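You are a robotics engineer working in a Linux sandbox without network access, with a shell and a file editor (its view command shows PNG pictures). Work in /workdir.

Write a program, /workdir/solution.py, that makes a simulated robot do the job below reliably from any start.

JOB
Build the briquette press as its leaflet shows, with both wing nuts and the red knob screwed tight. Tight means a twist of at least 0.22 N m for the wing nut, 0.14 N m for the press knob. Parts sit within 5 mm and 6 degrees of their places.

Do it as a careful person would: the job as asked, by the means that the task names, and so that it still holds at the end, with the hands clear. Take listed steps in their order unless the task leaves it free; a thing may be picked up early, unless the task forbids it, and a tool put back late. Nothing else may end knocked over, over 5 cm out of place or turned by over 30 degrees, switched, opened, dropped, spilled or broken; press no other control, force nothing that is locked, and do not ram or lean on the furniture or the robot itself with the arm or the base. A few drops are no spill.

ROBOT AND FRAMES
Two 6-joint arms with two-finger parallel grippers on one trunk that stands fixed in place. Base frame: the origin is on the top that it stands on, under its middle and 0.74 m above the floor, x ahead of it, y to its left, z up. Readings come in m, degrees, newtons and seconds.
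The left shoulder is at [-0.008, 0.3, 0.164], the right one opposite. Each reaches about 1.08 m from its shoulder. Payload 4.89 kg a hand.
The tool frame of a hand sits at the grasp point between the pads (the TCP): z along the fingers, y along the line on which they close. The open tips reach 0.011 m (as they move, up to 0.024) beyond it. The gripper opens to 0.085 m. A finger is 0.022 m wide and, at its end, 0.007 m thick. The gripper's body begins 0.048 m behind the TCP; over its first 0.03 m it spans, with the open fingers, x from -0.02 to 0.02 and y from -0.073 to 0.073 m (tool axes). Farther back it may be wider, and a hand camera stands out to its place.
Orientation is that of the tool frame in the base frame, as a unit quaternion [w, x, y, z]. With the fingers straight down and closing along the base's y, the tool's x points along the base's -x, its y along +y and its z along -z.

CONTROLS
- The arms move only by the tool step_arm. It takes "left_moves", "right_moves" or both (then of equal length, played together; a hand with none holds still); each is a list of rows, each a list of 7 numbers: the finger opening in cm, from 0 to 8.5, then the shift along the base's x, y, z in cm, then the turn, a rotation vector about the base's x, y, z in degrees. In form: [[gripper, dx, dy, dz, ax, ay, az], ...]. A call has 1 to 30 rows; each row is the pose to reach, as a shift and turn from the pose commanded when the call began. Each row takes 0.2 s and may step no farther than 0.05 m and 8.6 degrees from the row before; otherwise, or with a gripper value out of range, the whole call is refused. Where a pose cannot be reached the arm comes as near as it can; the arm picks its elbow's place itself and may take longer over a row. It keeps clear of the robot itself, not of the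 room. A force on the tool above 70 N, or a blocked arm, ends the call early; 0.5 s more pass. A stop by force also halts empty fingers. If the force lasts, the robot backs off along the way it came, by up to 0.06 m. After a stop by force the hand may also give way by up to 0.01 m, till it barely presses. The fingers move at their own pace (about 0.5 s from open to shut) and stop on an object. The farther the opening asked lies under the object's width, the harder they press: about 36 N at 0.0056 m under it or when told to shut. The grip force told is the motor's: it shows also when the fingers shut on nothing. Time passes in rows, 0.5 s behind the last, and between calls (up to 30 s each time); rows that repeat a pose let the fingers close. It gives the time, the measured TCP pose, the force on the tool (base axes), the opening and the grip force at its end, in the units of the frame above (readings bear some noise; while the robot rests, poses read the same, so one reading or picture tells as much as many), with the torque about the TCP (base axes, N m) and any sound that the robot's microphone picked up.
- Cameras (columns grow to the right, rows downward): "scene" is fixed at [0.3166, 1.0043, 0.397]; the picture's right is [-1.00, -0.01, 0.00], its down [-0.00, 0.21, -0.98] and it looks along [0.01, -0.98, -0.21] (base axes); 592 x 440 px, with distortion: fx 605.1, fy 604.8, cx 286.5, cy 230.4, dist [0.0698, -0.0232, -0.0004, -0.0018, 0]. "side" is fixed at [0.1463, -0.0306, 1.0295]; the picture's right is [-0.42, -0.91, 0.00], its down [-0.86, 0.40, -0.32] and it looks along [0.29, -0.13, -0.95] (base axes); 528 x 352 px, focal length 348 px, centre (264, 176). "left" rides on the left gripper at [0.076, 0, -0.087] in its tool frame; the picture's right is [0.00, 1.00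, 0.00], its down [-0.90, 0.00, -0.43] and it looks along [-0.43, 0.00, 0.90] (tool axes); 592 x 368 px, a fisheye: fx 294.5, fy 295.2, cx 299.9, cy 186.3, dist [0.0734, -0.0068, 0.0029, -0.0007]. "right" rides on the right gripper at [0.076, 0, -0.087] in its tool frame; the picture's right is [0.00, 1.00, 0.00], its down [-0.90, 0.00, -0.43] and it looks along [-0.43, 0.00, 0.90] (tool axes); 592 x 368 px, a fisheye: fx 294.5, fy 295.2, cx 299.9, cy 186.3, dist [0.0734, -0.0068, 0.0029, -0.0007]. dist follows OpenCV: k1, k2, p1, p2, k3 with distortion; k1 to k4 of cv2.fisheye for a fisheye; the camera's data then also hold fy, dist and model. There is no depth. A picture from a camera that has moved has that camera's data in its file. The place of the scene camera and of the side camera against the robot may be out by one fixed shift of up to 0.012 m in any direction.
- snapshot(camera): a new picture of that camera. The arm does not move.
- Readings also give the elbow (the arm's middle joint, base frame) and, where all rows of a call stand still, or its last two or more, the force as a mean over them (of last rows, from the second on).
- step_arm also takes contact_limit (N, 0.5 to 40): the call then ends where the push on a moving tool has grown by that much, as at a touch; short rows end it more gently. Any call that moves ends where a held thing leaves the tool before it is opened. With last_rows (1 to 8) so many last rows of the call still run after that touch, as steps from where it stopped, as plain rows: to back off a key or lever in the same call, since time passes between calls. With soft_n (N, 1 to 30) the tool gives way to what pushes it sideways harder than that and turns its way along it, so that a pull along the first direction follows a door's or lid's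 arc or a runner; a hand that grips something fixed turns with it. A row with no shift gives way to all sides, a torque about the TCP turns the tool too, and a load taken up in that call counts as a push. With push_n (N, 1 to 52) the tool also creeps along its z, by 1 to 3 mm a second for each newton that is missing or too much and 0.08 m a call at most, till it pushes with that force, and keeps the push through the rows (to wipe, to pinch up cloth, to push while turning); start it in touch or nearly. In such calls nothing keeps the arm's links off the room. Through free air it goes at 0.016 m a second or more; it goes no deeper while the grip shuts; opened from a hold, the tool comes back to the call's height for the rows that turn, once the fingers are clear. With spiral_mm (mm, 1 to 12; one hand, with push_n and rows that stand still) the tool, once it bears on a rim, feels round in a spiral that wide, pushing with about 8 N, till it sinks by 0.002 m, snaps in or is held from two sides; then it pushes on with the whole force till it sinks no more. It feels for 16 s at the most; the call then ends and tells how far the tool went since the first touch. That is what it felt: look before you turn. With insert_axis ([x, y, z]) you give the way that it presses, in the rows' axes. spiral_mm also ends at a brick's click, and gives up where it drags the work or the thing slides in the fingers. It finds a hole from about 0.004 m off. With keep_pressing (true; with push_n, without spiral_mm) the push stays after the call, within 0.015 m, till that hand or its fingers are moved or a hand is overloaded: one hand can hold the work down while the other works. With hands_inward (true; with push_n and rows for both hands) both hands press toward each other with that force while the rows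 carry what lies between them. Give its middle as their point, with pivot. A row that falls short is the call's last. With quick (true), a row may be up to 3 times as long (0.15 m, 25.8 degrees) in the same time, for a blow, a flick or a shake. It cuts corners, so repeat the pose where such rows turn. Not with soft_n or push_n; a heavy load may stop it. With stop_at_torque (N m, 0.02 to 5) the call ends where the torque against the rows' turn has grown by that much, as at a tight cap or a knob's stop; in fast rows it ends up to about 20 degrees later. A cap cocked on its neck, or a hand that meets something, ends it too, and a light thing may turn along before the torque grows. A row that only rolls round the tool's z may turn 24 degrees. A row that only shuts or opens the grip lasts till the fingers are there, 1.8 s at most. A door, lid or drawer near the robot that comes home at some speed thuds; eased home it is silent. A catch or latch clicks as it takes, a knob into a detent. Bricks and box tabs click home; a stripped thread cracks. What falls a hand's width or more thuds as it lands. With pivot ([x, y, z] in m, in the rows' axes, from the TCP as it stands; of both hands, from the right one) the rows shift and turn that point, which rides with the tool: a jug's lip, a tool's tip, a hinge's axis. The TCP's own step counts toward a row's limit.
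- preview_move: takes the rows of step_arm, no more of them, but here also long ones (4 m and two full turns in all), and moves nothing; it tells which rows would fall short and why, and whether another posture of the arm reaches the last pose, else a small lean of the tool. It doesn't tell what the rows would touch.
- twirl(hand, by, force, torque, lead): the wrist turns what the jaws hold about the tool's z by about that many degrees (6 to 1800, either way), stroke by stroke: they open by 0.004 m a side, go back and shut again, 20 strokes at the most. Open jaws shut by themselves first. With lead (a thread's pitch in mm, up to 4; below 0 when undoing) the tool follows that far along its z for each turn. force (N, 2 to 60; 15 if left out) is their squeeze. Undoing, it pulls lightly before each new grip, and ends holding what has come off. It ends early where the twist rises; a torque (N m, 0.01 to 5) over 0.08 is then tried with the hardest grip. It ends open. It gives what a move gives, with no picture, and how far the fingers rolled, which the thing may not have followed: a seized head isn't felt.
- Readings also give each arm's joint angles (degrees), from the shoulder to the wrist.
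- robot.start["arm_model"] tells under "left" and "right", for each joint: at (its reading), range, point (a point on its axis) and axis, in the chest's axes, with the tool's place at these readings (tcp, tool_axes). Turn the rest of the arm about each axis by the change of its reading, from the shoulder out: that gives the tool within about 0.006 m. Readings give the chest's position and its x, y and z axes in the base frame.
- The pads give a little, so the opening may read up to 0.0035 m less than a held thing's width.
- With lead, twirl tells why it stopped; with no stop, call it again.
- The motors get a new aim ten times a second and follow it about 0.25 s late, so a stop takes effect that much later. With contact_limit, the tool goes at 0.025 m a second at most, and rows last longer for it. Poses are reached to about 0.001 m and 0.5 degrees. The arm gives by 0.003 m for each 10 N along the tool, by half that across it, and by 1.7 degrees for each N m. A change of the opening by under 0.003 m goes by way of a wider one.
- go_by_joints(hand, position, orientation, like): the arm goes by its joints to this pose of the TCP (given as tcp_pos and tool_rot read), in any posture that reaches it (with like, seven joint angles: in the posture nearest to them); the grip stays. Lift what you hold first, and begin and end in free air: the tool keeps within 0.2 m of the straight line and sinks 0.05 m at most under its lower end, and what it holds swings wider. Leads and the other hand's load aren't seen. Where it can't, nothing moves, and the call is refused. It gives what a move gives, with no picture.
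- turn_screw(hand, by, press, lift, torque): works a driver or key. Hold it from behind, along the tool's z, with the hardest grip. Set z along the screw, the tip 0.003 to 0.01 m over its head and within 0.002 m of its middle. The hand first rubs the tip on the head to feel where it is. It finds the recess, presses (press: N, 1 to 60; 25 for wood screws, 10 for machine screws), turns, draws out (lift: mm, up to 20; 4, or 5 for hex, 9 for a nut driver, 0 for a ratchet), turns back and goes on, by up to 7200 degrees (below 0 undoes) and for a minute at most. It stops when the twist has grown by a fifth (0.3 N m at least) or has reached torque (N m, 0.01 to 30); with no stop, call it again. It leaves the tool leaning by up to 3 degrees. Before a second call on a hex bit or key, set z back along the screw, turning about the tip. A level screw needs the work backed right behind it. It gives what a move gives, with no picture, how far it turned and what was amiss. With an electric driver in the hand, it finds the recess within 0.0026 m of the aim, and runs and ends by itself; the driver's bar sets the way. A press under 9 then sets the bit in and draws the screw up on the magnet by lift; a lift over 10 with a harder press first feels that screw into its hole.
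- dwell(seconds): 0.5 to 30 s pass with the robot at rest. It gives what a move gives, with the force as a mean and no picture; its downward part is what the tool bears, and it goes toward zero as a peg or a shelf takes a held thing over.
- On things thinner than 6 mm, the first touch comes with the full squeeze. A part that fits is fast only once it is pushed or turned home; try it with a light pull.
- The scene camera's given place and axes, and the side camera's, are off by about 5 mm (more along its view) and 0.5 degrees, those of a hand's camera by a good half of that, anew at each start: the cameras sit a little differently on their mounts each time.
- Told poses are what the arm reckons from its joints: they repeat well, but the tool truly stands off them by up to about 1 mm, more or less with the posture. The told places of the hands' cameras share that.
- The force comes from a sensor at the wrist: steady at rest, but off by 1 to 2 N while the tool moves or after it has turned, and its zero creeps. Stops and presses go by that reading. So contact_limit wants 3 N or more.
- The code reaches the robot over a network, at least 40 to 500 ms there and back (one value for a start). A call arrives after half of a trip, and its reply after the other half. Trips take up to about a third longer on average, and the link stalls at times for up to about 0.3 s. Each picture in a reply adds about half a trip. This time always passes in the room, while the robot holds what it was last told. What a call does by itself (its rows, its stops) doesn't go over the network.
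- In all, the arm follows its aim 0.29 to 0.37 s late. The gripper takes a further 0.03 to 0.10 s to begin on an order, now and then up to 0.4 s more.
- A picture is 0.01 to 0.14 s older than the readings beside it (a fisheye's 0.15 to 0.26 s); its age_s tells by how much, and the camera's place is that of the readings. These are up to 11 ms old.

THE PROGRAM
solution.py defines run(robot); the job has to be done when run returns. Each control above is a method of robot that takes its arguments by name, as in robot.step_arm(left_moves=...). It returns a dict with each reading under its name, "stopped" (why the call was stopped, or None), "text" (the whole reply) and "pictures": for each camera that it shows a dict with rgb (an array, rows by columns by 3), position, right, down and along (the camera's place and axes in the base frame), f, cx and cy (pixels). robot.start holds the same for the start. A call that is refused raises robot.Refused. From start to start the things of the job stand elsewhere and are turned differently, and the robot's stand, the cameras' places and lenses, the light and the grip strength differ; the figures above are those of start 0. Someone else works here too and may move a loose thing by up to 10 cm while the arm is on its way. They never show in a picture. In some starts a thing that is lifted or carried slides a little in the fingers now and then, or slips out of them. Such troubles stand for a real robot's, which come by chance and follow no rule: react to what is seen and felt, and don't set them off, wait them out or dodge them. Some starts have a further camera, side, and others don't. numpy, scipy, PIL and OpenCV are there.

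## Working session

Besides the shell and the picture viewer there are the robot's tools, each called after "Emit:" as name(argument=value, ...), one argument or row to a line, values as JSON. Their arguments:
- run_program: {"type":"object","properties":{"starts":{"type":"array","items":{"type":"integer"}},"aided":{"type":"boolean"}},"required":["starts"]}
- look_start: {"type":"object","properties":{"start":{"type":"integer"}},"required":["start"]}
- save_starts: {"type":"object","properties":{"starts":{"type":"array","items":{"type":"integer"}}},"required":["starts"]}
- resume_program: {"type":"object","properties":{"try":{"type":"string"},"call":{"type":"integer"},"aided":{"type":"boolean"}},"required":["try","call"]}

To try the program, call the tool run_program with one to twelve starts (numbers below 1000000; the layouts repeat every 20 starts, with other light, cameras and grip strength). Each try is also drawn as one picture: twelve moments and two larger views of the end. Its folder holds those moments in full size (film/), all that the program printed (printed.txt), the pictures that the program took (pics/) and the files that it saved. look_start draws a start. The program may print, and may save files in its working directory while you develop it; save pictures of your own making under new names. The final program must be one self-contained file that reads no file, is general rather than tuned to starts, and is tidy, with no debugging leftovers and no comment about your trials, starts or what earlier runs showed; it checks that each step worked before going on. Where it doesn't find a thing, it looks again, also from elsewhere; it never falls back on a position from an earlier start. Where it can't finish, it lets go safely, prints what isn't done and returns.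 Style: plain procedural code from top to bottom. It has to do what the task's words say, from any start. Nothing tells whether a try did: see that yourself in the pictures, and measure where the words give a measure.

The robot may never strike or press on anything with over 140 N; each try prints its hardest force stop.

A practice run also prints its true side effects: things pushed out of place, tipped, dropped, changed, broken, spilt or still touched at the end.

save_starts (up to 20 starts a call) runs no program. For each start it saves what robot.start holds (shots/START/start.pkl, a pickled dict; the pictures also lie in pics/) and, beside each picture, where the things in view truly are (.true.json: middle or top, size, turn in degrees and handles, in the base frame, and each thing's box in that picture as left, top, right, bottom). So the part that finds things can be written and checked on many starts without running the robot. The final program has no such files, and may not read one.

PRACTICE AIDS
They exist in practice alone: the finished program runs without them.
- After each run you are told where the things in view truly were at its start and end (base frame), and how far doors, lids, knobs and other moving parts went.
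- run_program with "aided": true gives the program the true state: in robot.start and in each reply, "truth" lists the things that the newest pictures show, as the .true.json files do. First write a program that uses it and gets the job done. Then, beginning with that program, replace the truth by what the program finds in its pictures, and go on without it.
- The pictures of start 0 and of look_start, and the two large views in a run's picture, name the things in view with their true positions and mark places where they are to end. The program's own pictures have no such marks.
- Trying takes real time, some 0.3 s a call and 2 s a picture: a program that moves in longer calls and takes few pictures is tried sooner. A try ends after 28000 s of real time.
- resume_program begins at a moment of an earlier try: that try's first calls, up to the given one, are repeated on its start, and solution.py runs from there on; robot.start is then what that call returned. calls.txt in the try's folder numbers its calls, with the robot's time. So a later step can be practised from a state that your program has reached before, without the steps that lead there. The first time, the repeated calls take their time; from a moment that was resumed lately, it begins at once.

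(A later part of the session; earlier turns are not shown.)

```bash
cd /workdir && cat src/4_planning.py
```

```text
# ---------------------------------------------------------------- choosing grips

def grip(width, point, depth, floor=2, spin=0, roll=0, drawback=0):
    """A way to grip a part, in mm: its width there, the gripped point, how far the fingertips reach
    past it, the lowest height on the part that they may reach, and the turn of the closing line
    from y. A grip with a drawback of 6 or more only serves to shift the part on the bench."""
    return {"width": width * MM, "frame": shift(*np.multiply(point, MM)) @ turn(z=spin) @ turn(x=roll),
            "depth": depth * MM, "floor": floor * MM, "drawback": drawback, "firm": drawback < 6}


GRIPS = {
    "pin": [grip(10, (0, aside, 85), 14 - abs(aside), 35, spin=90, drawback=1.1 * abs(aside)) for aside in (0, 5, -5)]
    + [grip(10, (0, 0, 55), 14, spin=90, drawback=6)],
    "disc": [grip(36, (0, 0, 8), 4.5, spin=90)],
    "pipe": [grip(41, (0, 0, 58), 14, spin=90)],
    "plate": [grip(58, (0, 0, 5), 11, -8)] + [grip(26, (x, 0, 5), 3.5, 0, spin=90, drawback=6) for x in (32, -32)],
    "nut": [grip(18, (0, 0, 8), 5.5, spin=spin, drawback=abs(spin) / 15) for spin in (0, 15, -15)]
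    + [grip(41.5, (0, 0, 19), 8, spin=90 + spin, drawback=6 + abs(spin) / 18) for spin in (0, 18, -18)]
    + [grip(22.5, (0, 0, 11.5), 8, -99, roll=90, drawback=14)],
    "plunger": [grip(34, (0, 0, 85), 15, 64, spin=90)]
    + [grip(34, (0, 0, z), 12, spin=90, drawback=6) for z in (50, 20)],
    "bar": [grip(36, (0, 0, 13), 10)]
    + [grip(8, apply(turn(z=spin), (aside, 0, 28)), 4.5, 23.5, spin, drawback=6 + (spin % 90 > 0) + abs(aside) / 2)
       for spin, aside in product((90, 75, 105, 0), (0, 4, -4))]
    + [grip(width, (x, 0, 11), 9, -99, roll=roll, drawback=12)
       for (width, roll), x in product(((36, 0), (22, 90), (22, -90)), (66, -66))],
    "knob": [grip(42, (0, 0, 24), 14, spin=90), grip(22, (0, 0, 7), 5, spin=90, drawback=6)],
}
COUNTS = {"knob": 1, "plunger": 3, "bar": 1, "disc": 3, "pipe": 3, "nut": 2, "plate": 1, "pin": 3}
REVERSIBLE = ("pin", "disc", "pipe", "plate")
# The twist in N m to which the threaded parts are tightened.
TWISTS = {"nut": 0.38, "knob": 0.24}
PITCH, THREAD_LENGTH = 0.00125, 0.008
PAD_HALF_WIDTH = 0.011
FINGER_SLACK = 0.011
LEAST_ROOM, AMPLE_ROOM = 0.002, 0.01
MOST_LEAN = 66


def alike(kind, pose):
    """The poses in which a part looks the same as in this one."""
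    flips = (0, 180) if kind in REVERSIBLE and tilt_of(pose) > 30 else (0,)
    spins = (0, 180)
    if SHAPES[kind]["round"]:
        spins = np.arange(0, 360, 10) + np.degrees(np.arctan2(pose[2, 1], pose[2, 0]))
    return [pose @ turn(z=spin) @ turn_about(SHAPES[kind]["middle"] * UP, [flip, 0, 0])
            for spin, flip in product(spins, flips)]


def grasp_for(kind, way, lean, poses):
    """The tool's pose on a part for a grip, leaning about the line on which the fingers close, with the
    pads as far on as the surface under the part allows in each of its poses. None where that gives no hold."""
    frame = way["frame"] @ turn(y=lean) @ DOWN
    limits = [(frame, way["floor"])]
    for pose in poses:
        placed = pose @ frame
        if abs(placed[2, 1]) > 0.6 or tilt_of(placed @ DOWN) > MOST_LEAN:
            return None
        ground = apply(pose, SHAPES[kind]["skin"])[:, 2].min()
        limits.append((placed, ground + 1.2 * MM + abs(placed[2, 1]) * (way["width"] / 2 + FINGER_SLACK)))
    across = np.arange(-8, 9) * MM
    past = np.full(len(across), way["depth"])
    for placed, lowest in limits:
        slope, _, upward, height = placed[2]
        if upward < -0.2:
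            past = np.minimum(past, (height - lowest + slope * across - PAD_HALF_WIDTH * abs(slope)) / -upward)
    hold = np.minimum(past, PAD_HALF_WIDTH - abs(across))
    best = (hold - 0.2 * abs(across)).argmax()
    enough = 1.5 * MM if SHAPES[kind]["round"] else -MM
    return frame @ shift(across[best], 0, past[best] - tip_length(way["width"])) if hold[best] > enough else None


def ruled_out(hand, tool):
    return any((abs(tool - failed) < [0.2, 0.2, 0.1, 0.02]).all() for failed in hand["no good"])


def roomiest(hand, options, opening, things):
    """Of options that each have a tool pose and a cost, the cheapest once lack of room is counted."""
    best = None
    for option in sorted(options, key=lambda entry: entry["cost"]):
        if best and option["cost"] >= best["cost"]:
            break
        if ruled_out(hand, option["tool"]):
            continue
        room = room_on_way(hand, option["tool"], opening, things)
        cost = option["cost"] + 8 * max(0, 1 - room / AMPLE_ROOM)
        if room > LEAST_ROOM and (not best or cost < best["cost"]):
            best = {**option, "cost": cost}
    return best


def turning_cost(hand, first, second):
    roll = roll_at(hand, second)
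    return abs(roll - roll_at(hand, first)) / 150 + abs(roll) / 300


def new_pick(hand, part, tool, width, cost):
    cost += turning_cost(hand, hand["tool"], tool) + 20 * abs(tool[2, 1]) + tilt_of(tool @ DOWN) / 10
    return {"hand": hand, "part": part, "tool": tool, "width": width, "cost": cost + 2 * hand["parked"]}


def picks(hands, part, things, stance, tilts=(0, MOST_LEAN), firm=False):
    """For each hand, grip and lean that will do to set the part down in this stance with the hand
    between these tilts, the best way to take hold of it, if any."""
    kind, others = part["kind"], without(things, part)
    poses = alike(kind, part["pose"])
    for lean, way in product(range(-180, 180, 10), GRIPS[kind]):
        placed = stance @ way["frame"] @ turn(y=lean)
        if abs(placed[2, 1]) > 0.1 or not tilts[0] <= tilt_of(placed) < tilts[1] or firm > way["firm"]:
            continue
        opening = way["width"] + FINGER_SLACK
        grasps = [(pose, grasp_for(kind, way, lean, [pose, stance])) for pose in poses]
        for hand in hands:
            options = [{**new_pick(hand, part, pose @ grasp, way["width"], way["drawback"]), "grasp": grasp}
                       for pose, grasp in grasps if grasp is not None]
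            pick = roomiest(hand, options, opening, others)
            if pick and gap(hand_at(pick["tool"], opening), [part]) > LEAST_ROOM:
                yield pick


def with_placing(pick, goals, things):
    """The pick, completed by the best of these poses for the part, each given with a cost."""
    hand = pick["hand"]
    options = [{"goal": goal, "tool": goal @ pick["grasp"], "cost": cost} for cost, goal in goals]
    for option in options:
        option["cost"] += (turning_cost(hand, pick["tool"], option["tool"]) + tilt_of(option["tool"] @ DOWN) ** 2 / 600
                           + 10 * norm((option["tool"] - pick["tool"])[:2, 3]))
    placing = roomiest(hand, options, pick["width"] + FINGER_SLACK, without(things, pick["part"]))
    return placing and {**pick, "goal": placing["goal"], "cost": pick["cost"] + placing["cost"]}


def cheapest(plans):
    return min(filter(None, plans), key=lambda plan: plan["cost"], default=None)


def plan_fitting(hands, parts, place, things):
    """The best way to take one of these parts straight to a place on the assembly."""
    kind = parts[0]["kind"]
    goals = [(0, place @ turn(z=spin)) for spin in range(0, 360, 180 if kind in ("plate", "bar") else 10)]
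    for tilts in [(0, 5)] if kind in TWISTS else [(0, 5), (5, 35), (35, MOST_LEAN)]:
        plan = cheapest(with_placing(pick, goals, things) for part in parts
                        for pick in picks(hands, part, things, np.eye(4), tilts, firm=True))
        if plan:
            return plan
    return None


def clearances(part, poses, things):
    """For each pose of the part, how far points on it are from all else, seen from above."""
    points = np.array([apply(pose, part["shape"]["skin"][::5]) for pose in poses])
    others = without(things, part, *of_kind(things, "shelf"))
    nearest = cKDTree(np.vstack([skin_of(thing)[:, :2] for thing in others]))
    return np.min([nearest.query(points[..., :2], distance_upper_bound=0.06)[0],
                   shelf_edge(things) - 0.03 - points[..., 0],
                   distance_to(of_kind(things, "base")[0], points * [1, 1, 0]) - 0.03], axis=0)


def free_places(hands, part, stance, things):
    """Poses, each with a cost, in which the part could rest on bare bench with room around it."""
    poses = [shift(*spot) @ turn(z=yaw) @ stance
             for spot, yaw in product(AREA[48:-40:8, 64:-56:8].reshape(-1, 2), range(0, 360, 30))
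             if min(norm(spot - hand["root"][:2]) for hand in hands) > 0.28]
    rooms = clearances(part, poses, things).min(axis=1)
    enough = min(0.022, rooms.max() / 2)
    places = [(100 * max(0, 0.05 - room), pose) for room, pose in zip(rooms, poses) if room > enough]
    return sorted(places, key=lambda place: place[0] + 10 * norm((place[1] - part["pose"])[:2, 3]))[:500]


def can_go_on(hands, part, pose, stances, things):
    """Whether the part, once in this pose, could be turned into one of these stances or, given none, be fitted."""
    there, others = {**part, "pose": pose}, without(things, part)
    if not stances:
        return any(picks(hands, there, others, np.eye(4), (0, 5), firm=True))
    return any(any(picks(hands, there, others, stance, (35, 45))) for stance in stances)


def plan_shifting(hands, parts, things):
    """The best way to put one of these parts down in a free place: upright, or else so that it can be righted."""
    kind = parts[0]["kind"]
    stances = [resting(kind, *way) for way in STANCES[kind]]
    for index, part in product(range(kind == "pin", len(stances)), parts):
        if index and tilt_of(part["pose"]) < 20:
            continue
        best_first = sorted(picks(hands, part, things, stances[index]), key=lambda pick: pick["cost"])
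        places = free_places(hands, part, stances[index], things) if best_first else []
        places = list(islice((place for place in places if can_go_on(hands, part, place[1], stances[:index], things)),
                             20 if index else 120))
        plan = cheapest(islice(filter(None, (with_placing(pick, places, things) for pick in best_first)), 4))
        if plan:
            return plan
    return None


def plan_clearing(hands, parts, things):
    """The best way to take away a loose neighbour that keeps the fingers from one of these parts."""
    pairs = product(parts, without(loose(things, *COUNTS), *parts))
    for part, neighbour in sorted(pairs, key=lambda pair: gap(pair[0], pair[1:], 0.06)):
        if gap(part, [neighbour], 0.06) < 0.06 and plan_shifting(hands, [part], without(things, neighbour)):
            plan = plan_shifting(hands, [neighbour], things)
            if plan:
                return plan
    return None


def ways_out(part, things):
    """Free shifts along the bench that give a hemmed-in part more room, the best first."""
    axis, others = part["pose"][:3, 2], without(things, part)
    tightest, ways = min(gap(part, others), 0) - 0.002, []
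    for angle in np.degrees(np.arctan2(axis[1], axis[0])) + np.arange(0, 360, 15):
        steps = np.arange(0, 0.125, 0.01)[:, None] * turn(z=angle)[:3, 0]
        poses = [shift(*step) @ part["pose"] for step in steps]
        free = np.cumprod([gap({**part, "pose": pose}, others) > tightest and pose[1, 3] > -0.46 for pose in poses])
        rooms = np.minimum(clearances(part, poses, things), 0.04).mean(axis=1)
        rolls_away = SHAPES[part["kind"]]["round"] and abs(np.cross(axis, steps[1])[2]) > 0.003
        gains = free * (rooms - rooms[0] - 0.05 * norm(steps, axis=1)) * (0.2 if rolls_away else 1)
        ways.append((gains.max(), steps[gains.argmax()]))
    return [way for gain, way in sorted(ways, key=lambda entry: -entry[0]) if gain > 0]


def crests_of(part):
    """Points along the top of a part."""
    skin = skin_of(part)
    neighbours = cKDTree(skin[:, :2]).query_ball_point(skin[:, :2], 0.012)
    crests = skin[[point[2] > skin[near, 2].max() - MM for point, near in zip(skin, neighbours)]]
    return crests[np.unique((crests[:, :2] / 0.015).round(), axis=0, return_index=True)[1]]


def plan_dragging(hands, parts, things):
    """The best way to draw one of these parts towards free bench, with the shut fingertips pressed on top of it."""
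    presses = [turn(z=yaw) @ turn(y=lean) @ shift(-PAD_HALF_WIDTH * np.sign(lean), 0, tip_length(0)) @ DOWN
               for yaw, lean in product(range(0, 360, 30), (0, 20, -20, 40, -40))]
    for part, way in ((part, way) for part in parts for way in ways_out(part, things)[:6]):
        swept = [{**thing, "pose": shift(*-share * way) @ thing["pose"]}
                 for thing in without(things, part) for share in np.linspace(0, 1, 4)]
        plans = []
        for hand in hands:
            options = [new_pick(hand, part, shift(*crest) @ press, 0, 200 * norm((crest - middle_of(part))[:2]))
                       for crest, press in product(crests_of(part), presses)
                       if posture(hand, shift(*crest + way) @ press)["reaches"]
                       and not ruled_out(hand, shift(*crest + way) @ press)]
            plans.append(roomiest(hand, options, 0, swept))
        plan = cheapest(plans)
        if plan:
            return {**plan, "grasp": inv(part["pose"]) @ plan["tool"], "goal": shift(*way) @ part["pose"]}
    return None


def plan_laying_out(hands, parts, things):
    plans = (planner(hands, parts, things) for planner in (plan_shifting, plan_clearing, plan_dragging))
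    return next(filter(None, plans), None)
```

```bash
cd /workdir && cat src/5_moving.py
```

```text
# ---------------------------------------------------------------- moving

WIDE_OPEN = 0.085
# How far each arm swings aside while the other works.
PARKING_SWING = {"left": 40, "right": -150}


class Mishap(Exception):
    """A step did not work out; the text tells what was seen or felt."""


class Impasse(Mishap):
    """A step could not even be begun."""


def note(hand, reply):
    side = hand["side"]
    w, x, y, z = reply[f"{side}_tool_rot"]
    hand["tool"] = shift(*reply[f"{side}_tcp_pos"])
    hand["tool"][:3, :3] = Rotation.from_quat([x, y, z, w]).as_matrix()
    hand["width"] = np.clip(reply[f"{side}_width"], 0, WIDE_OPEN)
    hand["twist"] = reply[f"{side}_wrist_torque"][2]


def new_hands(robot):
    """The left and the right hand, each knowing the trunk and the other arm's parking place."""
    hands = []
    for side in ("left", "right"):
        model = robot.start["arm_model"][side]
        joints = np.add(model["point"], robot.start["chest position"])
        hands.append({"robot": robot, "side": side, "root": joints[0],
                      "offset": (joints[5] - joints[0]) @ model["axis"][1],
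                      "opening": WIDE_OPEN, "mount": np.eye(4), "load": None, "parked": False, "no good": []})
    for hand, other in (hands, hands[::-1]):
        arm = posture(other, parking_way(other)[-1])
        hand.update(other=other, body=np.vstack([TRUNK, arm["near"], arm["far"]]) + [0, 0, 0, 0.005])
        note(hand, robot.start)
    return hands


def parking_way(hand):
    """Poses from high before the arm's root round to its parking place."""
    ahead = shift(*hand["root"] + [0.48, 0, 0.26]) @ DOWN
    swing = PARKING_SWING[hand["side"]]
    return [turn_about(hand["root"], angle * UP) @ ahead for angle in np.linspace(0, swing, 1 + abs(swing) // 20)]


def rows_for(hand, poses):
    return [[100 * hand["opening"], *100 * (pose[:3, 3] - hand["tool"][:3, 3]), *turn_between(hand["tool"], pose)]
            for pose in poses]


def run_rows(hand, rows, **options):
    """Runs rows of step_arm and tells why they were stopped, if they were."""
    try:
        reply = hand["robot"].step_arm(**{f"{hand['side']}_moves": np.array(rows).tolist()}, **options)
    except hand["robot"].Refused as refusal:
        raise Mishap(f"a move was refused ({refusal})") from None
    note(hand, reply)
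    if hand["load"] and hand["opening"] == 0 and hand["width"] < hand["load"]["width"] - 0.005:
        raise Mishap("it left the fingers")
    return reply["stopped"]


def poses_through(hand, corners, stride, swing=8.0):
    starts = [hand["tool"], *corners]
    return [pose for start, end in zip(starts, corners) for pose in glide(hand, start, end, stride, swing)]


def in_reach(hand, tool):
    """Whether the arm can follow the way to this tool pose, coming down from above."""
    corners = [overhead(hand, hand["tool"]), overhead(hand, backed_off(tool)), backed_off(tool), tool]
    rows = np.array(rows_for(hand, poses_through(hand, corners, 0.2, 30)))
    for before, vector in zip(rows[:, 4:], rows[1:, 4:]):
        if norm(vector - before) > 180:
            vector *= 1 - 360 / norm(vector)
    return "every row is in reach" in hand["robot"].preview_move(**{f"{hand['side']}_moves": rows.tolist()})


def move(hand, *corners, stride=0.04):
    """Goes through the corners by straight lines and comes to rest at the last."""
    poses = poses_through(hand, corners, stride) + [corners[-1]]
    while poses:
        turned = [norm(turn_between(hand["tool"], pose)) for pose in poses[:30]]
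        count = next((index for index, angle in enumerate(turned) if index and angle > 170), 30)
        stopped = run_rows(hand, rows_for(hand, poses[:count]))
        if stopped:
            raise Mishap(stopped)
        poses = poses[count:]
    if not np.allclose(hand["tool"][:3, 3], corners[-1][:3, 3], atol=0.008):
        hand["no good"].append(corners[-1])
        raise Mishap("the arm fell short")


def travel(hand, goal, things):
    """Goes to a tool pose: low and slowly with a load, and else high over everything."""
    if hand["load"]:
        move(hand, *route(hand, goal, things), stride=0.03)
    else:
        move(hand, overhead(hand, hand["tool"]), overhead(hand, goal), goal, stride=0.045)


def park(hand, things):
    if not hand["parked"]:
        travel(hand, parking_way(hand)[0], things)
        move(hand, *parking_way(hand)[1:], stride=0.045)
        hand["parked"] = True


def call_in(hand, things):
    """Makes this hand the one that works."""
    park(hand["other"], things)
    if hand["parked"]:
        move(hand, *parking_way(hand)[::-1], stride=0.045)
        hand["parked"] = False


def feel_down(hand, *corners, force=7):
    """Lowers the tool gently through the corners and tells how far above the last it came to a halt."""
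    poses = poses_through(hand, corners, 0.0049)
    while poses and not run_rows(hand, rows_for(hand, poses[:30]), contact_limit=force):
        poses = poses[30:]
    return hand["tool"][2, 3] - corners[-1][2, 3]


def set_fingers(hand, opening):
    hand["opening"] = min(opening, WIDE_OPEN)
    run_rows(hand, rows_for(hand, [hand["tool"]]))


def look(hand):
    picture = hand["robot"].snapshot(camera=hand["side"])["pictures"][hand["side"]]
    view = make_view(picture, hand["mount"], hand_at(hand["tool"], hand["width"]), hand.get("bench"))
    hand.setdefault("bench", view["bench"])
    return view


# ---------------------------------------------------------------- looking round

# Where the hand looks over the bench from: x, y, z, yaw and tilt.
OUTLOOKS = [(0.38, -0.3, 0.25, -70, 10), (0.38, -0.34, 0.25, 0, 20), (0.46, -0.36, 0.25, 10, 0),
            (0.38, -0.34, 0.25, 85, 10), (0.38, -0.13, 0.26, 125, 10), (0.36, 0.04, 0.25, 75, 10),
            (0.3, 0.06, 0.25, 10, 15), (0.46, 0.09, 0.25, -10, 0), (0.38, 0.05, 0.25, -70, 10),
            (0.42, -0.13, 0.27, 0, 0)]


def look_from(hand, outlooks, things):
    hand["opening"] = WIDE_OPEN
    views = []
    for x, y, z, yaw, tilt in outlooks:
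        travel(hand, shift(x, y, z) @ turn(z=yaw) @ turn(y=tilt) @ DOWN, things)
        views.append(look(hand))
    return views


def outlooks_over(hand, point, rolls=(-120, 0, 120)):
    """Outlooks on a point from all round, one for each roll of the wrist, where the camera swings clear."""
    spots, body = AREA[66:167:4, ::4].reshape(-1, 2), hand["body"]
    spots = spots[(norm(spots[:, None] - body[:, :2], axis=2) - body[:, 3]).min(axis=1) > 0.125]
    spots = spots[abs(norm(spots - hand["root"][:2], axis=1) - 0.56) < 0.23]
    outlooks = []
    for roll in rolls:
        aim = point - 0.04 * turn(z=roll - roll_at(hand, shift(*point) @ DOWN))[:3, 0]
        x, y = spots[norm(spots - aim[:2], axis=1).argmin()]
        outlooks.append((x, y, 0.25, roll - roll_at(hand, shift(x, y) @ DOWN), 0))
    return outlooks


def assembly(things):
    """The base and what has been fitted to it."""
    return of_kind(things, "base") + [thing for thing in things if thing["seat"]]


def open_seats(things):
    return without(SEATS, *[thing["seat"] for thing in things])


def place_of(seat, things):
    return assembly(things)[0]["pose"] @ seat["pose"]


def missing(things):
    """How many parts of each kind are not known to be anywhere."""
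    counts = {kind: count - len(of_kind(things, kind)) for kind, count in COUNTS.items()}
    return {kind: count for kind, count in counts.items() if count}


def find_pins(views, things):
    """Finds the rack, and the missing pins that stand in it."""
    racks = of_kind(things, "rack")
    things[:] = without(things, *racks)
    if not any(pin_down(rack, views, things) and likeness(rack, views, things) > SURE for rack in racks):
        racks = find("rack", 1, views, things) or racks
    things += racks
    for rack, slot in product(racks, SLOTS):
        pin = new_thing("pin", rack["pose"] @ shift(slot * MM, 0, 0.005))
        if "pin" in missing(things) and not overlaps(pin, of_kind(things, "pin")) and pin_down(pin, views, things):
            things.append(pin)


def find_standing(views, things):
    """Adds the parts that are missing from the things and stand on the bench or their holders."""
    for kind, count in missing(things).items():
        if kind == "pin":
            find_pins(views, things)
        else:
            things += find(kind, count, views, things, (0.012, 0) if kind == "plate" else (0,))


def survey(hands):
    """Finds the things on the bench, and how each hand's camera sits on its mount."""
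    left, right = hands
    left_views, views = look_from(left, OUTLOOKS[:4:-1], []), []
    call_in(right, [])
    for higher in (0, 0.04):
        views += look_from(right, np.add(OUTLOOKS, [0, 0, higher, 300 * higher, 0]), [])
        landmarks = [[new_thing(kind, pose)] for kind, height in (("base", 0), ("plate", 0.012))
                     for pose in islice(candidates(kind, views, height, []), 1)]
        for view in views:
            view["camera"] = view["told"]
        fit(landmarks, views, [], reaches=(9, 7, 5, 3, 2, 1.5), camera_play=CAMERA_PLAY)
        things = [thing for thing, in landmarks if likeness(thing, views, []) > LIKELY] + find_shelf(views)
        things += [new_thing("rest", shift(z=-0.012) @ plate["pose"]) for plate in of_kind(things, "plate")]
        find_standing(views, things)
        if of_kind(things, "base") and of_kind(things, "shelf") and not missing(things):
            break
    for kind in ("base", "shelf"):
        if not of_kind(things, kind):
            raise Impasse(f"the {kind} is not in sight")
    marks = [thing for thing in things if thing["shape"]["colour"]]
    fit([[mark] for mark in marks], views, things, reaches=(3, 2, 1.5), camera_play=CAMERA_PLAY)
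    fit([[dict(mark) for mark in marks]], left_views, [], reaches=(9, 7, 5, 3, 2, 1.5), camera_play=CAMERA_PLAY)
    for hand, view in zip(hands, (left_views[0], views[0])):
        hand["mount"] = inv(view["told"]) @ view["camera"]
    return things + [find_clutter(views, things)]


def follow_base(views, things):
    """Brings the assembly to where the views show it; tells whether it is there or else hidden."""
    group = assembly(things)
    base, before = group[0], group[0]["pose"]
    marks = [base] + of_kind(group, "plate") + of_kind(group, "bar")
    in_view = [mark for mark in marks if times_seen(mark, views, things) > 0.2]
    if not in_view:
        return True
    fit([group], views, things, reaches=(5, 3, 2))
    if any(likeness(thing, views, things) > LIKELY for thing in in_view):
        return True
    mark = in_view[-1]
    for pose in islice(candidates(mark["kind"], views, mark["pose"][2, 3], things), 2):
        if pose[:3, 0] @ mark["pose"][:3, 0] < 0:
            pose = pose @ turn(z=180)
        move_all(group, pose @ inv(mark["pose"]))
        move_all(group, best_slide(mark, views, things))
        fit([group], views, things)
        if likeness(mark, views, things) > LIKELY:
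            return True
    move_all(group, before @ inv(base["pose"]))
    return False


def follow_swaying(views, things):
    """Corrects the fitted parts that have play in their seats."""
    for thing in assembly(things):
        if thing["kind"] in ("pin", "plunger", "bar"):
            fit([[thing]], views, things, STANDING if thing["kind"] == "bar" else SWAYING, reaches=(6, 4, 3, 2))


def find_in_seat(seat, views, things, heights=(0,)):
    """The part that shows at one of these heights over a seat, as a list."""
    kind, place, found = seat["kind"], place_of(seat, things), []
    for height, spin in product(heights, range(0, 180, 20) if kind == "nut" else [0]):
        part = new_thing(kind, shift(z=height) @ place @ turn(z=spin))
        fit([[part]], views, things, SWAYING if kind in ("pin", "plunger") else STANDING, (6, 4, 3, 2))
        if norm((part["pose"] - place)[:2, 3]) < 0.005 and likeness(part, views, things) > LIKELY:
            found.append(part)
    return sorted(found, key=lambda part: -likeness(part, views, things, enough_colour=1))[:1]


def forget_moved(views, things):
    """Forgets the loose parts that ought to show in the views and do not."""
    for part in loose(things, *COUNTS):
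        close = [view for view in views if norm(middle_of(part) - view["camera"][:3, 3]) < 0.42]
        if times_seen(part, close, things) > 0.8 and likeness(part, close, things) < UNLIKELY:
            things[:] = without(things, part)


def take_stock(views, things):
    """Corrects the loose parts that the views show, forgets those that are gone and seeks them anew.
    Gives those that turn up elsewhere than in the rack or a seat."""
    follow_base(views, things)
    follow_swaying(views, things)
    for part in loose(things, *COUNTS):
        if times_seen(part, views, things) > 0.8 and not pin_down(part, views, things):
            things[:] = without(things, part)
    if "pin" in missing(things):
        find_pins(views, things)
    for seat in of_kind(open_seats(things), open_seats(things)[0]["kind"]):
        if seat["kind"] in missing(things):
            heights = np.linspace(0, THREAD_LENGTH, 4 if seat["kind"] in TWISTS else 1)
            things += [part for part in find_in_seat(seat, views, things, heights)
                       if not overlaps(part, loose(things, seat["kind"]))]
    known = list(things)
    for kind, count in missing(things).items():
        for _ in range(count):
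            things += find_fallen(kind, views, things)
    return without(things, *known)


def search(hand, things, point):
    """Looks round a point and then, while any part is missing, over the whole bench.
    A part that turns up counts as found once a closer look finds it too."""
    call_in(hand, things)
    views = []
    for outlooks in (outlooks_over(hand, point), OUTLOOKS):
        views += look_from(hand, outlooks, things)
        for part in take_stock(views, things):
            things[:] = without(things, part)
            closer = look_from(hand, outlooks_over(hand, middle_of(part), (140, 50, -50, -140)), things)
            things += find_fallen(part["kind"], closer, things, middle_of(part), 0.08)
        if not missing(things):
            return
```

```bash
cd /workdir && cat src/6_handling.py src/7_job.py
```

```text
# ---------------------------------------------------------------- handling parts

# In the jaws a part can slide along the pads and swing between them: play in the tool's axes.
IN_JAWS = np.array([0.001, 0.0003, 0.001, 0, 0.5, 0])
# How far above its seat the hand stops lowering a part: a disc is let go before the pin meets the palm.
STOP_SHORT = {"disc": 0.009, "nut": THREAD_LENGTH, "knob": THREAD_LENGTH}


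def hover_over(tool, part):
    """The pose above a grasp from which the part is looked at."""
    fingertips = skin_of(hand_at(backed_off(tool), 0.04))[:, 2].min()
    return shift(z=max(skin_of(part)[:, 2].max() + 0.03, 0.09, fingertips) - fingertips) @ backed_off(tool)


def reach_for(plan, opening, things):
    """Looks at the part once more and comes up to it; gives the tool's pose at the part, if there is still room."""
    hand, part = plan["hand"], plan["part"]
    on_part, hand["opening"] = inv(part["pose"]) @ plan["tool"], opening
    travel(hand, hover_over(plan["tool"], part), things)
    view, count = look(hand), len(things)
    if not pin_down(part, [view], things):
        things[:] = without(things, part)
    forget_moved([view], things)
    if len(things) < count:
        raise Mishap("a part is not where it was seen before")
    tool = part["pose"] @ on_part
    if room_on_way(hand, tool, opening, without(things, part)) < 0:
        return None
    move(hand, raised_to(backed_off(tool), hand["tool"][2, 3] - 0.01))
    return tool


def take_hold(plan, things):
    """Grips the part; tells whether the plan still held good."""
    hand, part = plan["hand"], plan["part"]
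    tool = reach_for(plan, plan["width"] + FINGER_SLACK, things)
    if tool is None:
        return False
    things[:] = without(things, part)
    if feel_down(hand, backed_off(tool), tool, force=5) > 0.003:
        hand["no good"].append(tool)
        raise Mishap("the fingers met something on the way down")
    sunk = (inv(tool) @ hand["tool"])[:3, 3]
    set_fingers(hand, 0)
    if abs(hand["width"] - plan["width"]) > 0.004:
        raise Mishap("the fingers did not close on it")
    hand["load"] = {"part": part, "grasp": plan["grasp"] @ shift(sunk[0], 0, sunk[2]), "knocks": 0,
                    "width": hand["width"], "taken from": tool @ inv(plan["grasp"])}
    return True


def drag(plan, things):
    """Draws the part along the bench under the fingertips; tells whether the plan still held good."""
    hand, part = plan["hand"], plan["part"]
    way = plan["goal"] @ inv(part["pose"])
    tool = reach_for(plan, 0, things)
    if tool is None:
        return False
    things[:] = without(things, part)
    if feel_down(hand, backed_off(tool), tool, shift(z=-0.011) @ tool, force=4) > 0.019:
        hand["no good"].append(tool)
        raise Mishap("the fingers met something on the way down")
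    run_rows(hand, rows_for(hand, poses_through(hand, [way @ hand["tool"]], 0.005)), push_n=5)
    move(hand, backed_off(hand["tool"]), stride=0.01)
    return True


def lift_clear(hand, things):
    """Draws the held part out from under the shelf or out of its rack."""
    part, tool = hand["load"]["part"], hand["tool"]
    skin = np.vstack([skin_of(part), skin_of(hand_at(tool, hand["width"]))])
    beneath = skin[skin[:, 2] < 0.06, 0].max(initial=0) + 0.008 - shelf_edge(things)
    if beneath > 0 and skin_of(part)[:, 2].max() < 0.048:
        move(hand, shift(z=0.004) @ tool, shift(-beneath, 0, 0.004) @ tool, stride=0.008)
    if part["kind"] == "pin":
        move(hand, shift(z=0.045) @ hand["tool"], stride=0.015)


def doubt_of(part, motions):
    """How unlikely each motion of a held part is: it slides up or down more readily than aside."""
    skin = skin_of(part)[::7]
    moved = skin @ motions[:, :3, :3].transpose(0, 2, 1) + motions[:, None, :3, 3] - skin
    return (np.interp(abs(moved[..., 2]).mean(axis=1), [0, 0.0015, SLIDE], [0, 0.07, 0.12])
            + np.interp(norm(moved[..., :2], axis=2).mean(axis=1), [0, 0.0015, 0.0025, SLIDE], [0, 0.05, 0.2, 0.25]))


def check_load(hand, view, things):
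    """Sees how the held part sits in the fingers, mostly by its ends and rims, which show a slide."""
    load = hand["load"]
    part = load["part"]
    part["pose"] = hand["tool"] @ inv(load["grasp"])
    rated = []
    for drop in np.linspace(0, SLIDE - 0.006, 3):
        lower = {**part, "pose": shift(z=-drop) @ part["pose"]}
        motions = slides(lower, 0.009, 7, hand["tool"] @ turn(x=90))
        doubts = doubt_of(part, motions @ shift(z=-drop)) / (1 + load["knocks"] / 2)
        for index in {doubts.argmin(), (edge_shares(lower, [view], things, motions, 0.3) - doubts).argmax()}:
            guess = {**part, "pose": motions[index] @ lower["pose"]}
            fit([[guess]], [view], things, IN_JAWS, axes=hand["tool"])
            rated.append((edge_share(guess, [view], things, 0.3) - doubts[index], guess["pose"]))
    part["pose"] = max(rated, key=lambda entry: entry[0])[1]
    load["grasp"] = inv(part["pose"]) @ hand["tool"]


def let_go(hand):
    """Opens the fingers and draws them clear of the part."""
    load, hand["load"] = hand["load"], None
    load["part"]["pose"] = hand["tool"] @ inv(load["grasp"])
    set_fingers(hand, max(hand["opening"], hand["width"] + FINGER_SLACK))
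    move(hand, backed_off(hand["tool"], 0.039), hover_over(hand["tool"], load["part"]), stride=0.02)


def set_down(hand, goal, things):
    """Puts the held part down in a pose."""
    load = hand["load"]
    travel(hand, shift(z=SLIDE + 0.03 * (load["part"]["kind"] == "pin")) @ goal @ load["grasp"], things)
    check_load(hand, look(hand), things)
    move(hand, raised_to(goal @ load["grasp"], hand["tool"][2, 3] - 0.005), stride=0.01)
    if feel_down(hand, shift(z=-0.003) @ goal @ load["grasp"], force=4) > 0.012:
        raise Mishap("it met something on the way down")
    let_go(hand)


def line_up(hand, seat, spin, things):
    """Carries the held part over its seat; gives the pose in which it will meet the assembly."""
    load = hand["load"]
    for aside in (0.075, 0) if seat["kind"] in ("plate", "bar") else (0,):
        above = raised_to(place_of(seat, things) @ turn(z=spin), seat["entry"] + SLIDE + 2 * MM)
        travel(hand, above @ shift(y=-aside * np.sign(above[0, 1])) @ load["grasp"], things)
        view = look(hand)
        check_load(hand, view, things)
        if not follow_base([view], things + [load["part"]]):
            raise Mishap("the base is not where it was seen before")
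        follow_swaying([view], things + [load["part"]])
    entry = raised_to(place_of(seat, things) @ turn(z=spin), seat["entry"])
    tips = [top_of(peg)[:2] for peg in of_kind(assembly(things), seat["onto"])
            if norm(top_of(peg) - entry[:3, 3]) < load["part"]["shape"]["skin"][:, 0].max()]
    if tips:
        entry[:2, 3] = np.mean(tips, axis=0)
    return entry


def lower_onto(hand, seat, spin, things):
    """Lowers the held part onto its seat; where it sticks, lifts it and feels for the way in."""
    load = hand["load"]
    near_enough = min(0.009, (seat["entry"] - seat["pose"][2, 3]) / 3 + MM)
    for attempt in range(5):
        entry = line_up(hand, seat, spin, things)
        home = shift(z=STOP_SHORT.get(seat["kind"], 0)) @ place_of(seat, things) @ turn(z=spin)
        if seat["kind"] == "knob":
            home[:2, 3] = entry[:2, 3]
        entry, home = entry @ load["grasp"], home @ load["grasp"]
        if norm((entry - hand["tool"])[:2, 3]) > 0.012 or norm(turn_between(hand["tool"], entry)) > 5:
            continue
        move(hand, shift(z=0.007) @ entry, stride=0.01)
        deepest = shift(z=0 if seat["kind"] == "disc" else -0.004) @ home
        on_pegs = [shift(z=-0.003) @ entry, raised_to(deepest, entry[2, 3] - 0.004)] if seat["onto"] else []
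        feel_down(hand, *on_pegs, deepest)
        if hand["tool"][2, 3] - home[2, 3] > near_enough and attempt and seat["kind"] not in TWISTS:
            run_rows(hand, rows_for(hand, [hand["tool"]] * 2), push_n=8, spiral_mm=4, insert_axis=[0, 0, -1])
            feel_down(hand, shift(z=deepest[2, 3] - hand["tool"][2, 3]) @ hand["tool"])
        if start_thread(hand, things) if seat["kind"] in TWISTS else hand["tool"][2, 3] - home[2, 3] < near_enough:
            return
        move(hand, raised_to(hand["tool"], entry[2, 3] + 0.016), stride=0.01)
        load["knocks"] += 1
    raise Mishap("it does not go down onto its seat")


def check_seat(hand, seat, things):
    """Makes sure that the part shows in its seat, from where the hand is or else from above."""
    for outlooks in (None, outlooks_over(hand, hand["tool"][:3, 3])):
        views = look_from(hand, outlooks, things) if outlooks else [look(hand)]
        follow_base(views, things + [new_thing(seat["kind"], place_of(seat, things))])
        for part in find_in_seat(seat, views, things):
            things.append({**part, "seat": seat})
            follow_swaying(views, things)
            return
    raise Mishap("it does not show in its seat")


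# ---------------------------------------------------------------- screwing

CLEAR_OF_WINGS = 0.053


def roll_rows(hand, angle, sink=0.0, stride=22.5):
    """Rows that turn the hand about the vertical while it sinks."""
    count = int(np.ceil(abs(angle) / stride))
    return [[100 * hand["opening"], 0, 0, -100 * sink * share, 0, 0, angle * share]
            for share in np.arange(1, count + 1) / count]


def start_thread(hand, things):
    """Turns the held part onto its stud and tells whether it has caught: a nut then withstands
    a light tug, and the knob takes the bar along when it is raised a little."""
    run_rows(hand, roll_rows(hand, -np.clip(roll_at(hand, hand["tool"]) + 110, 5, 270)), push_n=5)
    start, bars = hand["tool"], of_kind(assembly(things), "bar")
    if bars:
        follow_swaying([look(hand)], things)
        move(hand, shift(z=0.007) @ start, stride=0.003)
        stayed, risen = edge_shares(bars[0], [look(hand)], things, np.array([np.eye(4), hand["tool"] @ inv(start)]))
        caught = stayed < risen + 0.1
    else:
        tug = [start @ shift(0, step * MM, -0.4 * step * MM) for step in range(1, 9)]
        caught = run_rows(hand, rows_for(hand, tug), contact_limit=4)
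    move(hand, start, stride=0.003)
    return bool(caught)


def regrip(hand, back):
    """Lets go, turns back by this angle and grips again; gives the free wrist's twist before and after the turn."""
    set_fingers(hand, CLEAR_OF_WINGS)
    before = hand["twist"]
    if back:
        run_rows(hand, roll_rows(hand, back))
    after = hand["twist"]
    set_fingers(hand, 0)
    return before, after


def tighten(hand, twist):
    """Turns on in small steps while the part resists; tells whether the twist rose as far as asked."""
    _, free = regrip(hand, 180 if roll_at(hand, hand["tool"]) < -30 else 0)
    zero, felt = max(free, hand["twist"]), [0]
    while len(felt) < (30 if felt[-1] > 0.13 else 8):
        run_rows(hand, 2 * roll_rows(hand, -3))
        felt.append(hand["twist"] - zero)
        if min(felt[-2:]) >= twist or felt[-1] >= 1.4 * twist:
            return True
    return False


def screw_down(hand, kind):
    """Runs the held part down its stud by half turns and tightens it."""
    first_height = hand["tool"][2, 3]
    for stroke in range(1, 24):
        friction = np.ptp(regrip(hand, 180)) if roll_at(hand, hand["tool"]) < -15 else 0.3
        sink = hand["tool"][2, 3] - first_height + min(stroke * PITCH / 2, THREAD_LENGTH - PITCH)
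        rows = roll_rows(hand, -110 - roll_at(hand, hand["tool"]), sink, stride=18 if stroke < 10 else 10)
        if run_rows(hand, rows, stop_at_torque=friction + 0.12) and tighten(hand, TWISTS[kind]):
            return
    raise Mishap("it turns without getting tight")


# ---------------------------------------------------------------- the job

TRIES_PER_PART, IMPASSES_PER_PART = 18, 3
# The height at which the working hand ends.
WELL_CLEAR = 0.36


def parts_for(seat, things):
    parts = loose(things, seat["kind"])
    if not parts:
        raise Impasse("none is in sight")
    return parts


def plan_for(hands, seat, parts, things):
    return plan_fitting(hands, parts, shift(z=STOP_SHORT.get(seat["kind"], 0)) @ place_of(seat, things), things)


def within_reach(planner, things):
    """The first of a planner's plans that the robot says it can follow, with its hand called in."""
    for _ in range(12):
        plan = planner()
        if not plan:
            break
        hand = plan["hand"]
        call_in(hand, things)
        failed = [tool for tool in (plan["tool"], plan["goal"] @ plan["grasp"]) if not in_reach(hand, tool)]
        if not failed:
            return plan
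        hand["no good"] += failed
    return None


def lay_out(hands, parts, things):
    """Brings one of these parts a step nearer to standing where there is room to grip it properly."""
    plan = within_reach(lambda: plan_laying_out(hands, parts, things), things)
    if not plan:
        raise Impasse("there is no room to grip it")
    hand, part, gripped = plan["hand"], {**plan["part"], "pose": plan["goal"]}, plan["width"] > 0
    stood = tilt_of(plan["part"]["pose"]) < 3
    if not (take_hold(plan, things) if gripped else drag(plan, things)):
        return
    if gripped:
        lift_clear(hand, things)
        set_down(hand, plan["goal"], things)
    if gripped and stood:
        things.append(part)
    else:
        search(hands[1], things, middle_of(part))


def make_ready(hands, seat, things):
    """One try at laying the part for a seat where it can be gripped when its turn comes; tells whether it lies so."""
    parts = parts_for(seat, things)
    to_come = [new_thing(other["kind"], place_of(other, things))
               for other in open_seats(things) if other["entry"] < seat["entry"]]
    plan = plan_for(hands, seat, parts, things + to_come)
    if plan and tilt_of(plan["tool"] @ DOWN) < 5:
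        return True
    lay_out(hands, parts, things)
    return False


def fit_part(hands, seat, things):
    """One try at fitting a part to its seat; tells whether it is in."""
    kind, parts = seat["kind"], parts_for(seat, things)
    there = [part for part in parts
             if norm((part["pose"] - place_of(seat, things))[:3, 3]) < 0.01 and tilt_of(part["pose"]) < 8]
    if there and kind not in TWISTS:
        there[0]["seat"] = seat
        return True
    plan = within_reach(lambda: plan_for(hands, seat, there or parts, things), things)
    if not plan:
        lay_out(hands, parts, things)
        return False
    hand = plan["hand"]
    if not take_hold(plan, things):
        return False
    if not there:
        lift_clear(hand, things)
        lower_onto(hand, seat, yaw_of(inv(place_of(seat, things)) @ plan["goal"]), things)
    if kind in TWISTS:
        screw_down(hand, kind)
    let_go(hand)
    check_seat(hand, seat, things)
    return True


def free_hand(hand, things):
    """Puts back what the hand still holds, opens it and lifts it clear."""
    if hand["load"] and abs(hand["width"] - hand["load"]["width"]) < 0.005:
        try:
            set_down(hand, hand["load"]["taken from"], things)
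        except Mishap as mishap:
            print(f"Trouble putting it back: {mishap}.")
    hand["load"] = None
    if hand["opening"] == 0:
        set_fingers(hand, hand["width"] + FINGER_SLACK)
    clear = backed_off(hand["tool"])
    run_rows(hand, rows_for(hand, poses_through(hand, [clear, overhead(hand, clear)], 0.02)))


def at_work(hands):
    return min(hands, key=lambda hand: hand["parked"])


def keep_trying(step, hands, seat, things):
    """Tries a step till it is done, looking round after each mishap; tells whether it got done."""
    impasses, trouble_at = 0, None
    for hand in hands:
        hand["no good"] = []
    for _ in range(TRIES_PER_PART):
        try:
            if trouble_at is not None:
                search(hands[1], things, trouble_at)
                trouble_at = None
            if step(hands, seat, things):
                return True
        except Mishap as mishap:
            print(f"Trouble with a {seat['kind']}: {mishap}.")
            trouble_at = at_work(hands)["tool"][:3, 3]
            free_hand(at_work(hands), things)
            impasses += isinstance(mishap, Impasse)
            if impasses == IMPASSES_PER_PART:
                break
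    return False


def next_seat(things):
    """An open seat of the step that is due: the farthest from its parts, so that none is carried over another."""
    seats = of_kind(open_seats(things), open_seats(things)[0]["kind"])
    parts = loose(things, seats[0]["kind"])
    return max(seats, key=lambda seat: sum(norm((place_of(seat, things) - part["pose"])[:2, 3]) for part in parts))


def build_press(hands, things):
    while open_seats(things):
        seat = next_seat(things)
        if seat["kind"] == "plate":
            # The press will soon stand in the way of the bar, and the bench now has room for it.
            keep_trying(make_ready, hands, of_kind(SEATS, "bar")[0], things)
        if not keep_trying(fit_part, hands, seat, things):
            return


def run(robot):
    hands, things = new_hands(robot), []
    try:
        things += survey(hands)
        build_press(hands, things)
        move(at_work(hands), raised_to(at_work(hands)["tool"], WELL_CLEAR))
    except Mishap as mishap:
        print(f"Stopped: {mishap}.")
    if open_seats(things):
        print("Not fitted:", ", ".join(seat["kind"] for seat in open_seats(things)))
    else:
        print("The press is built, with both wing nuts and the knob tight.")
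```

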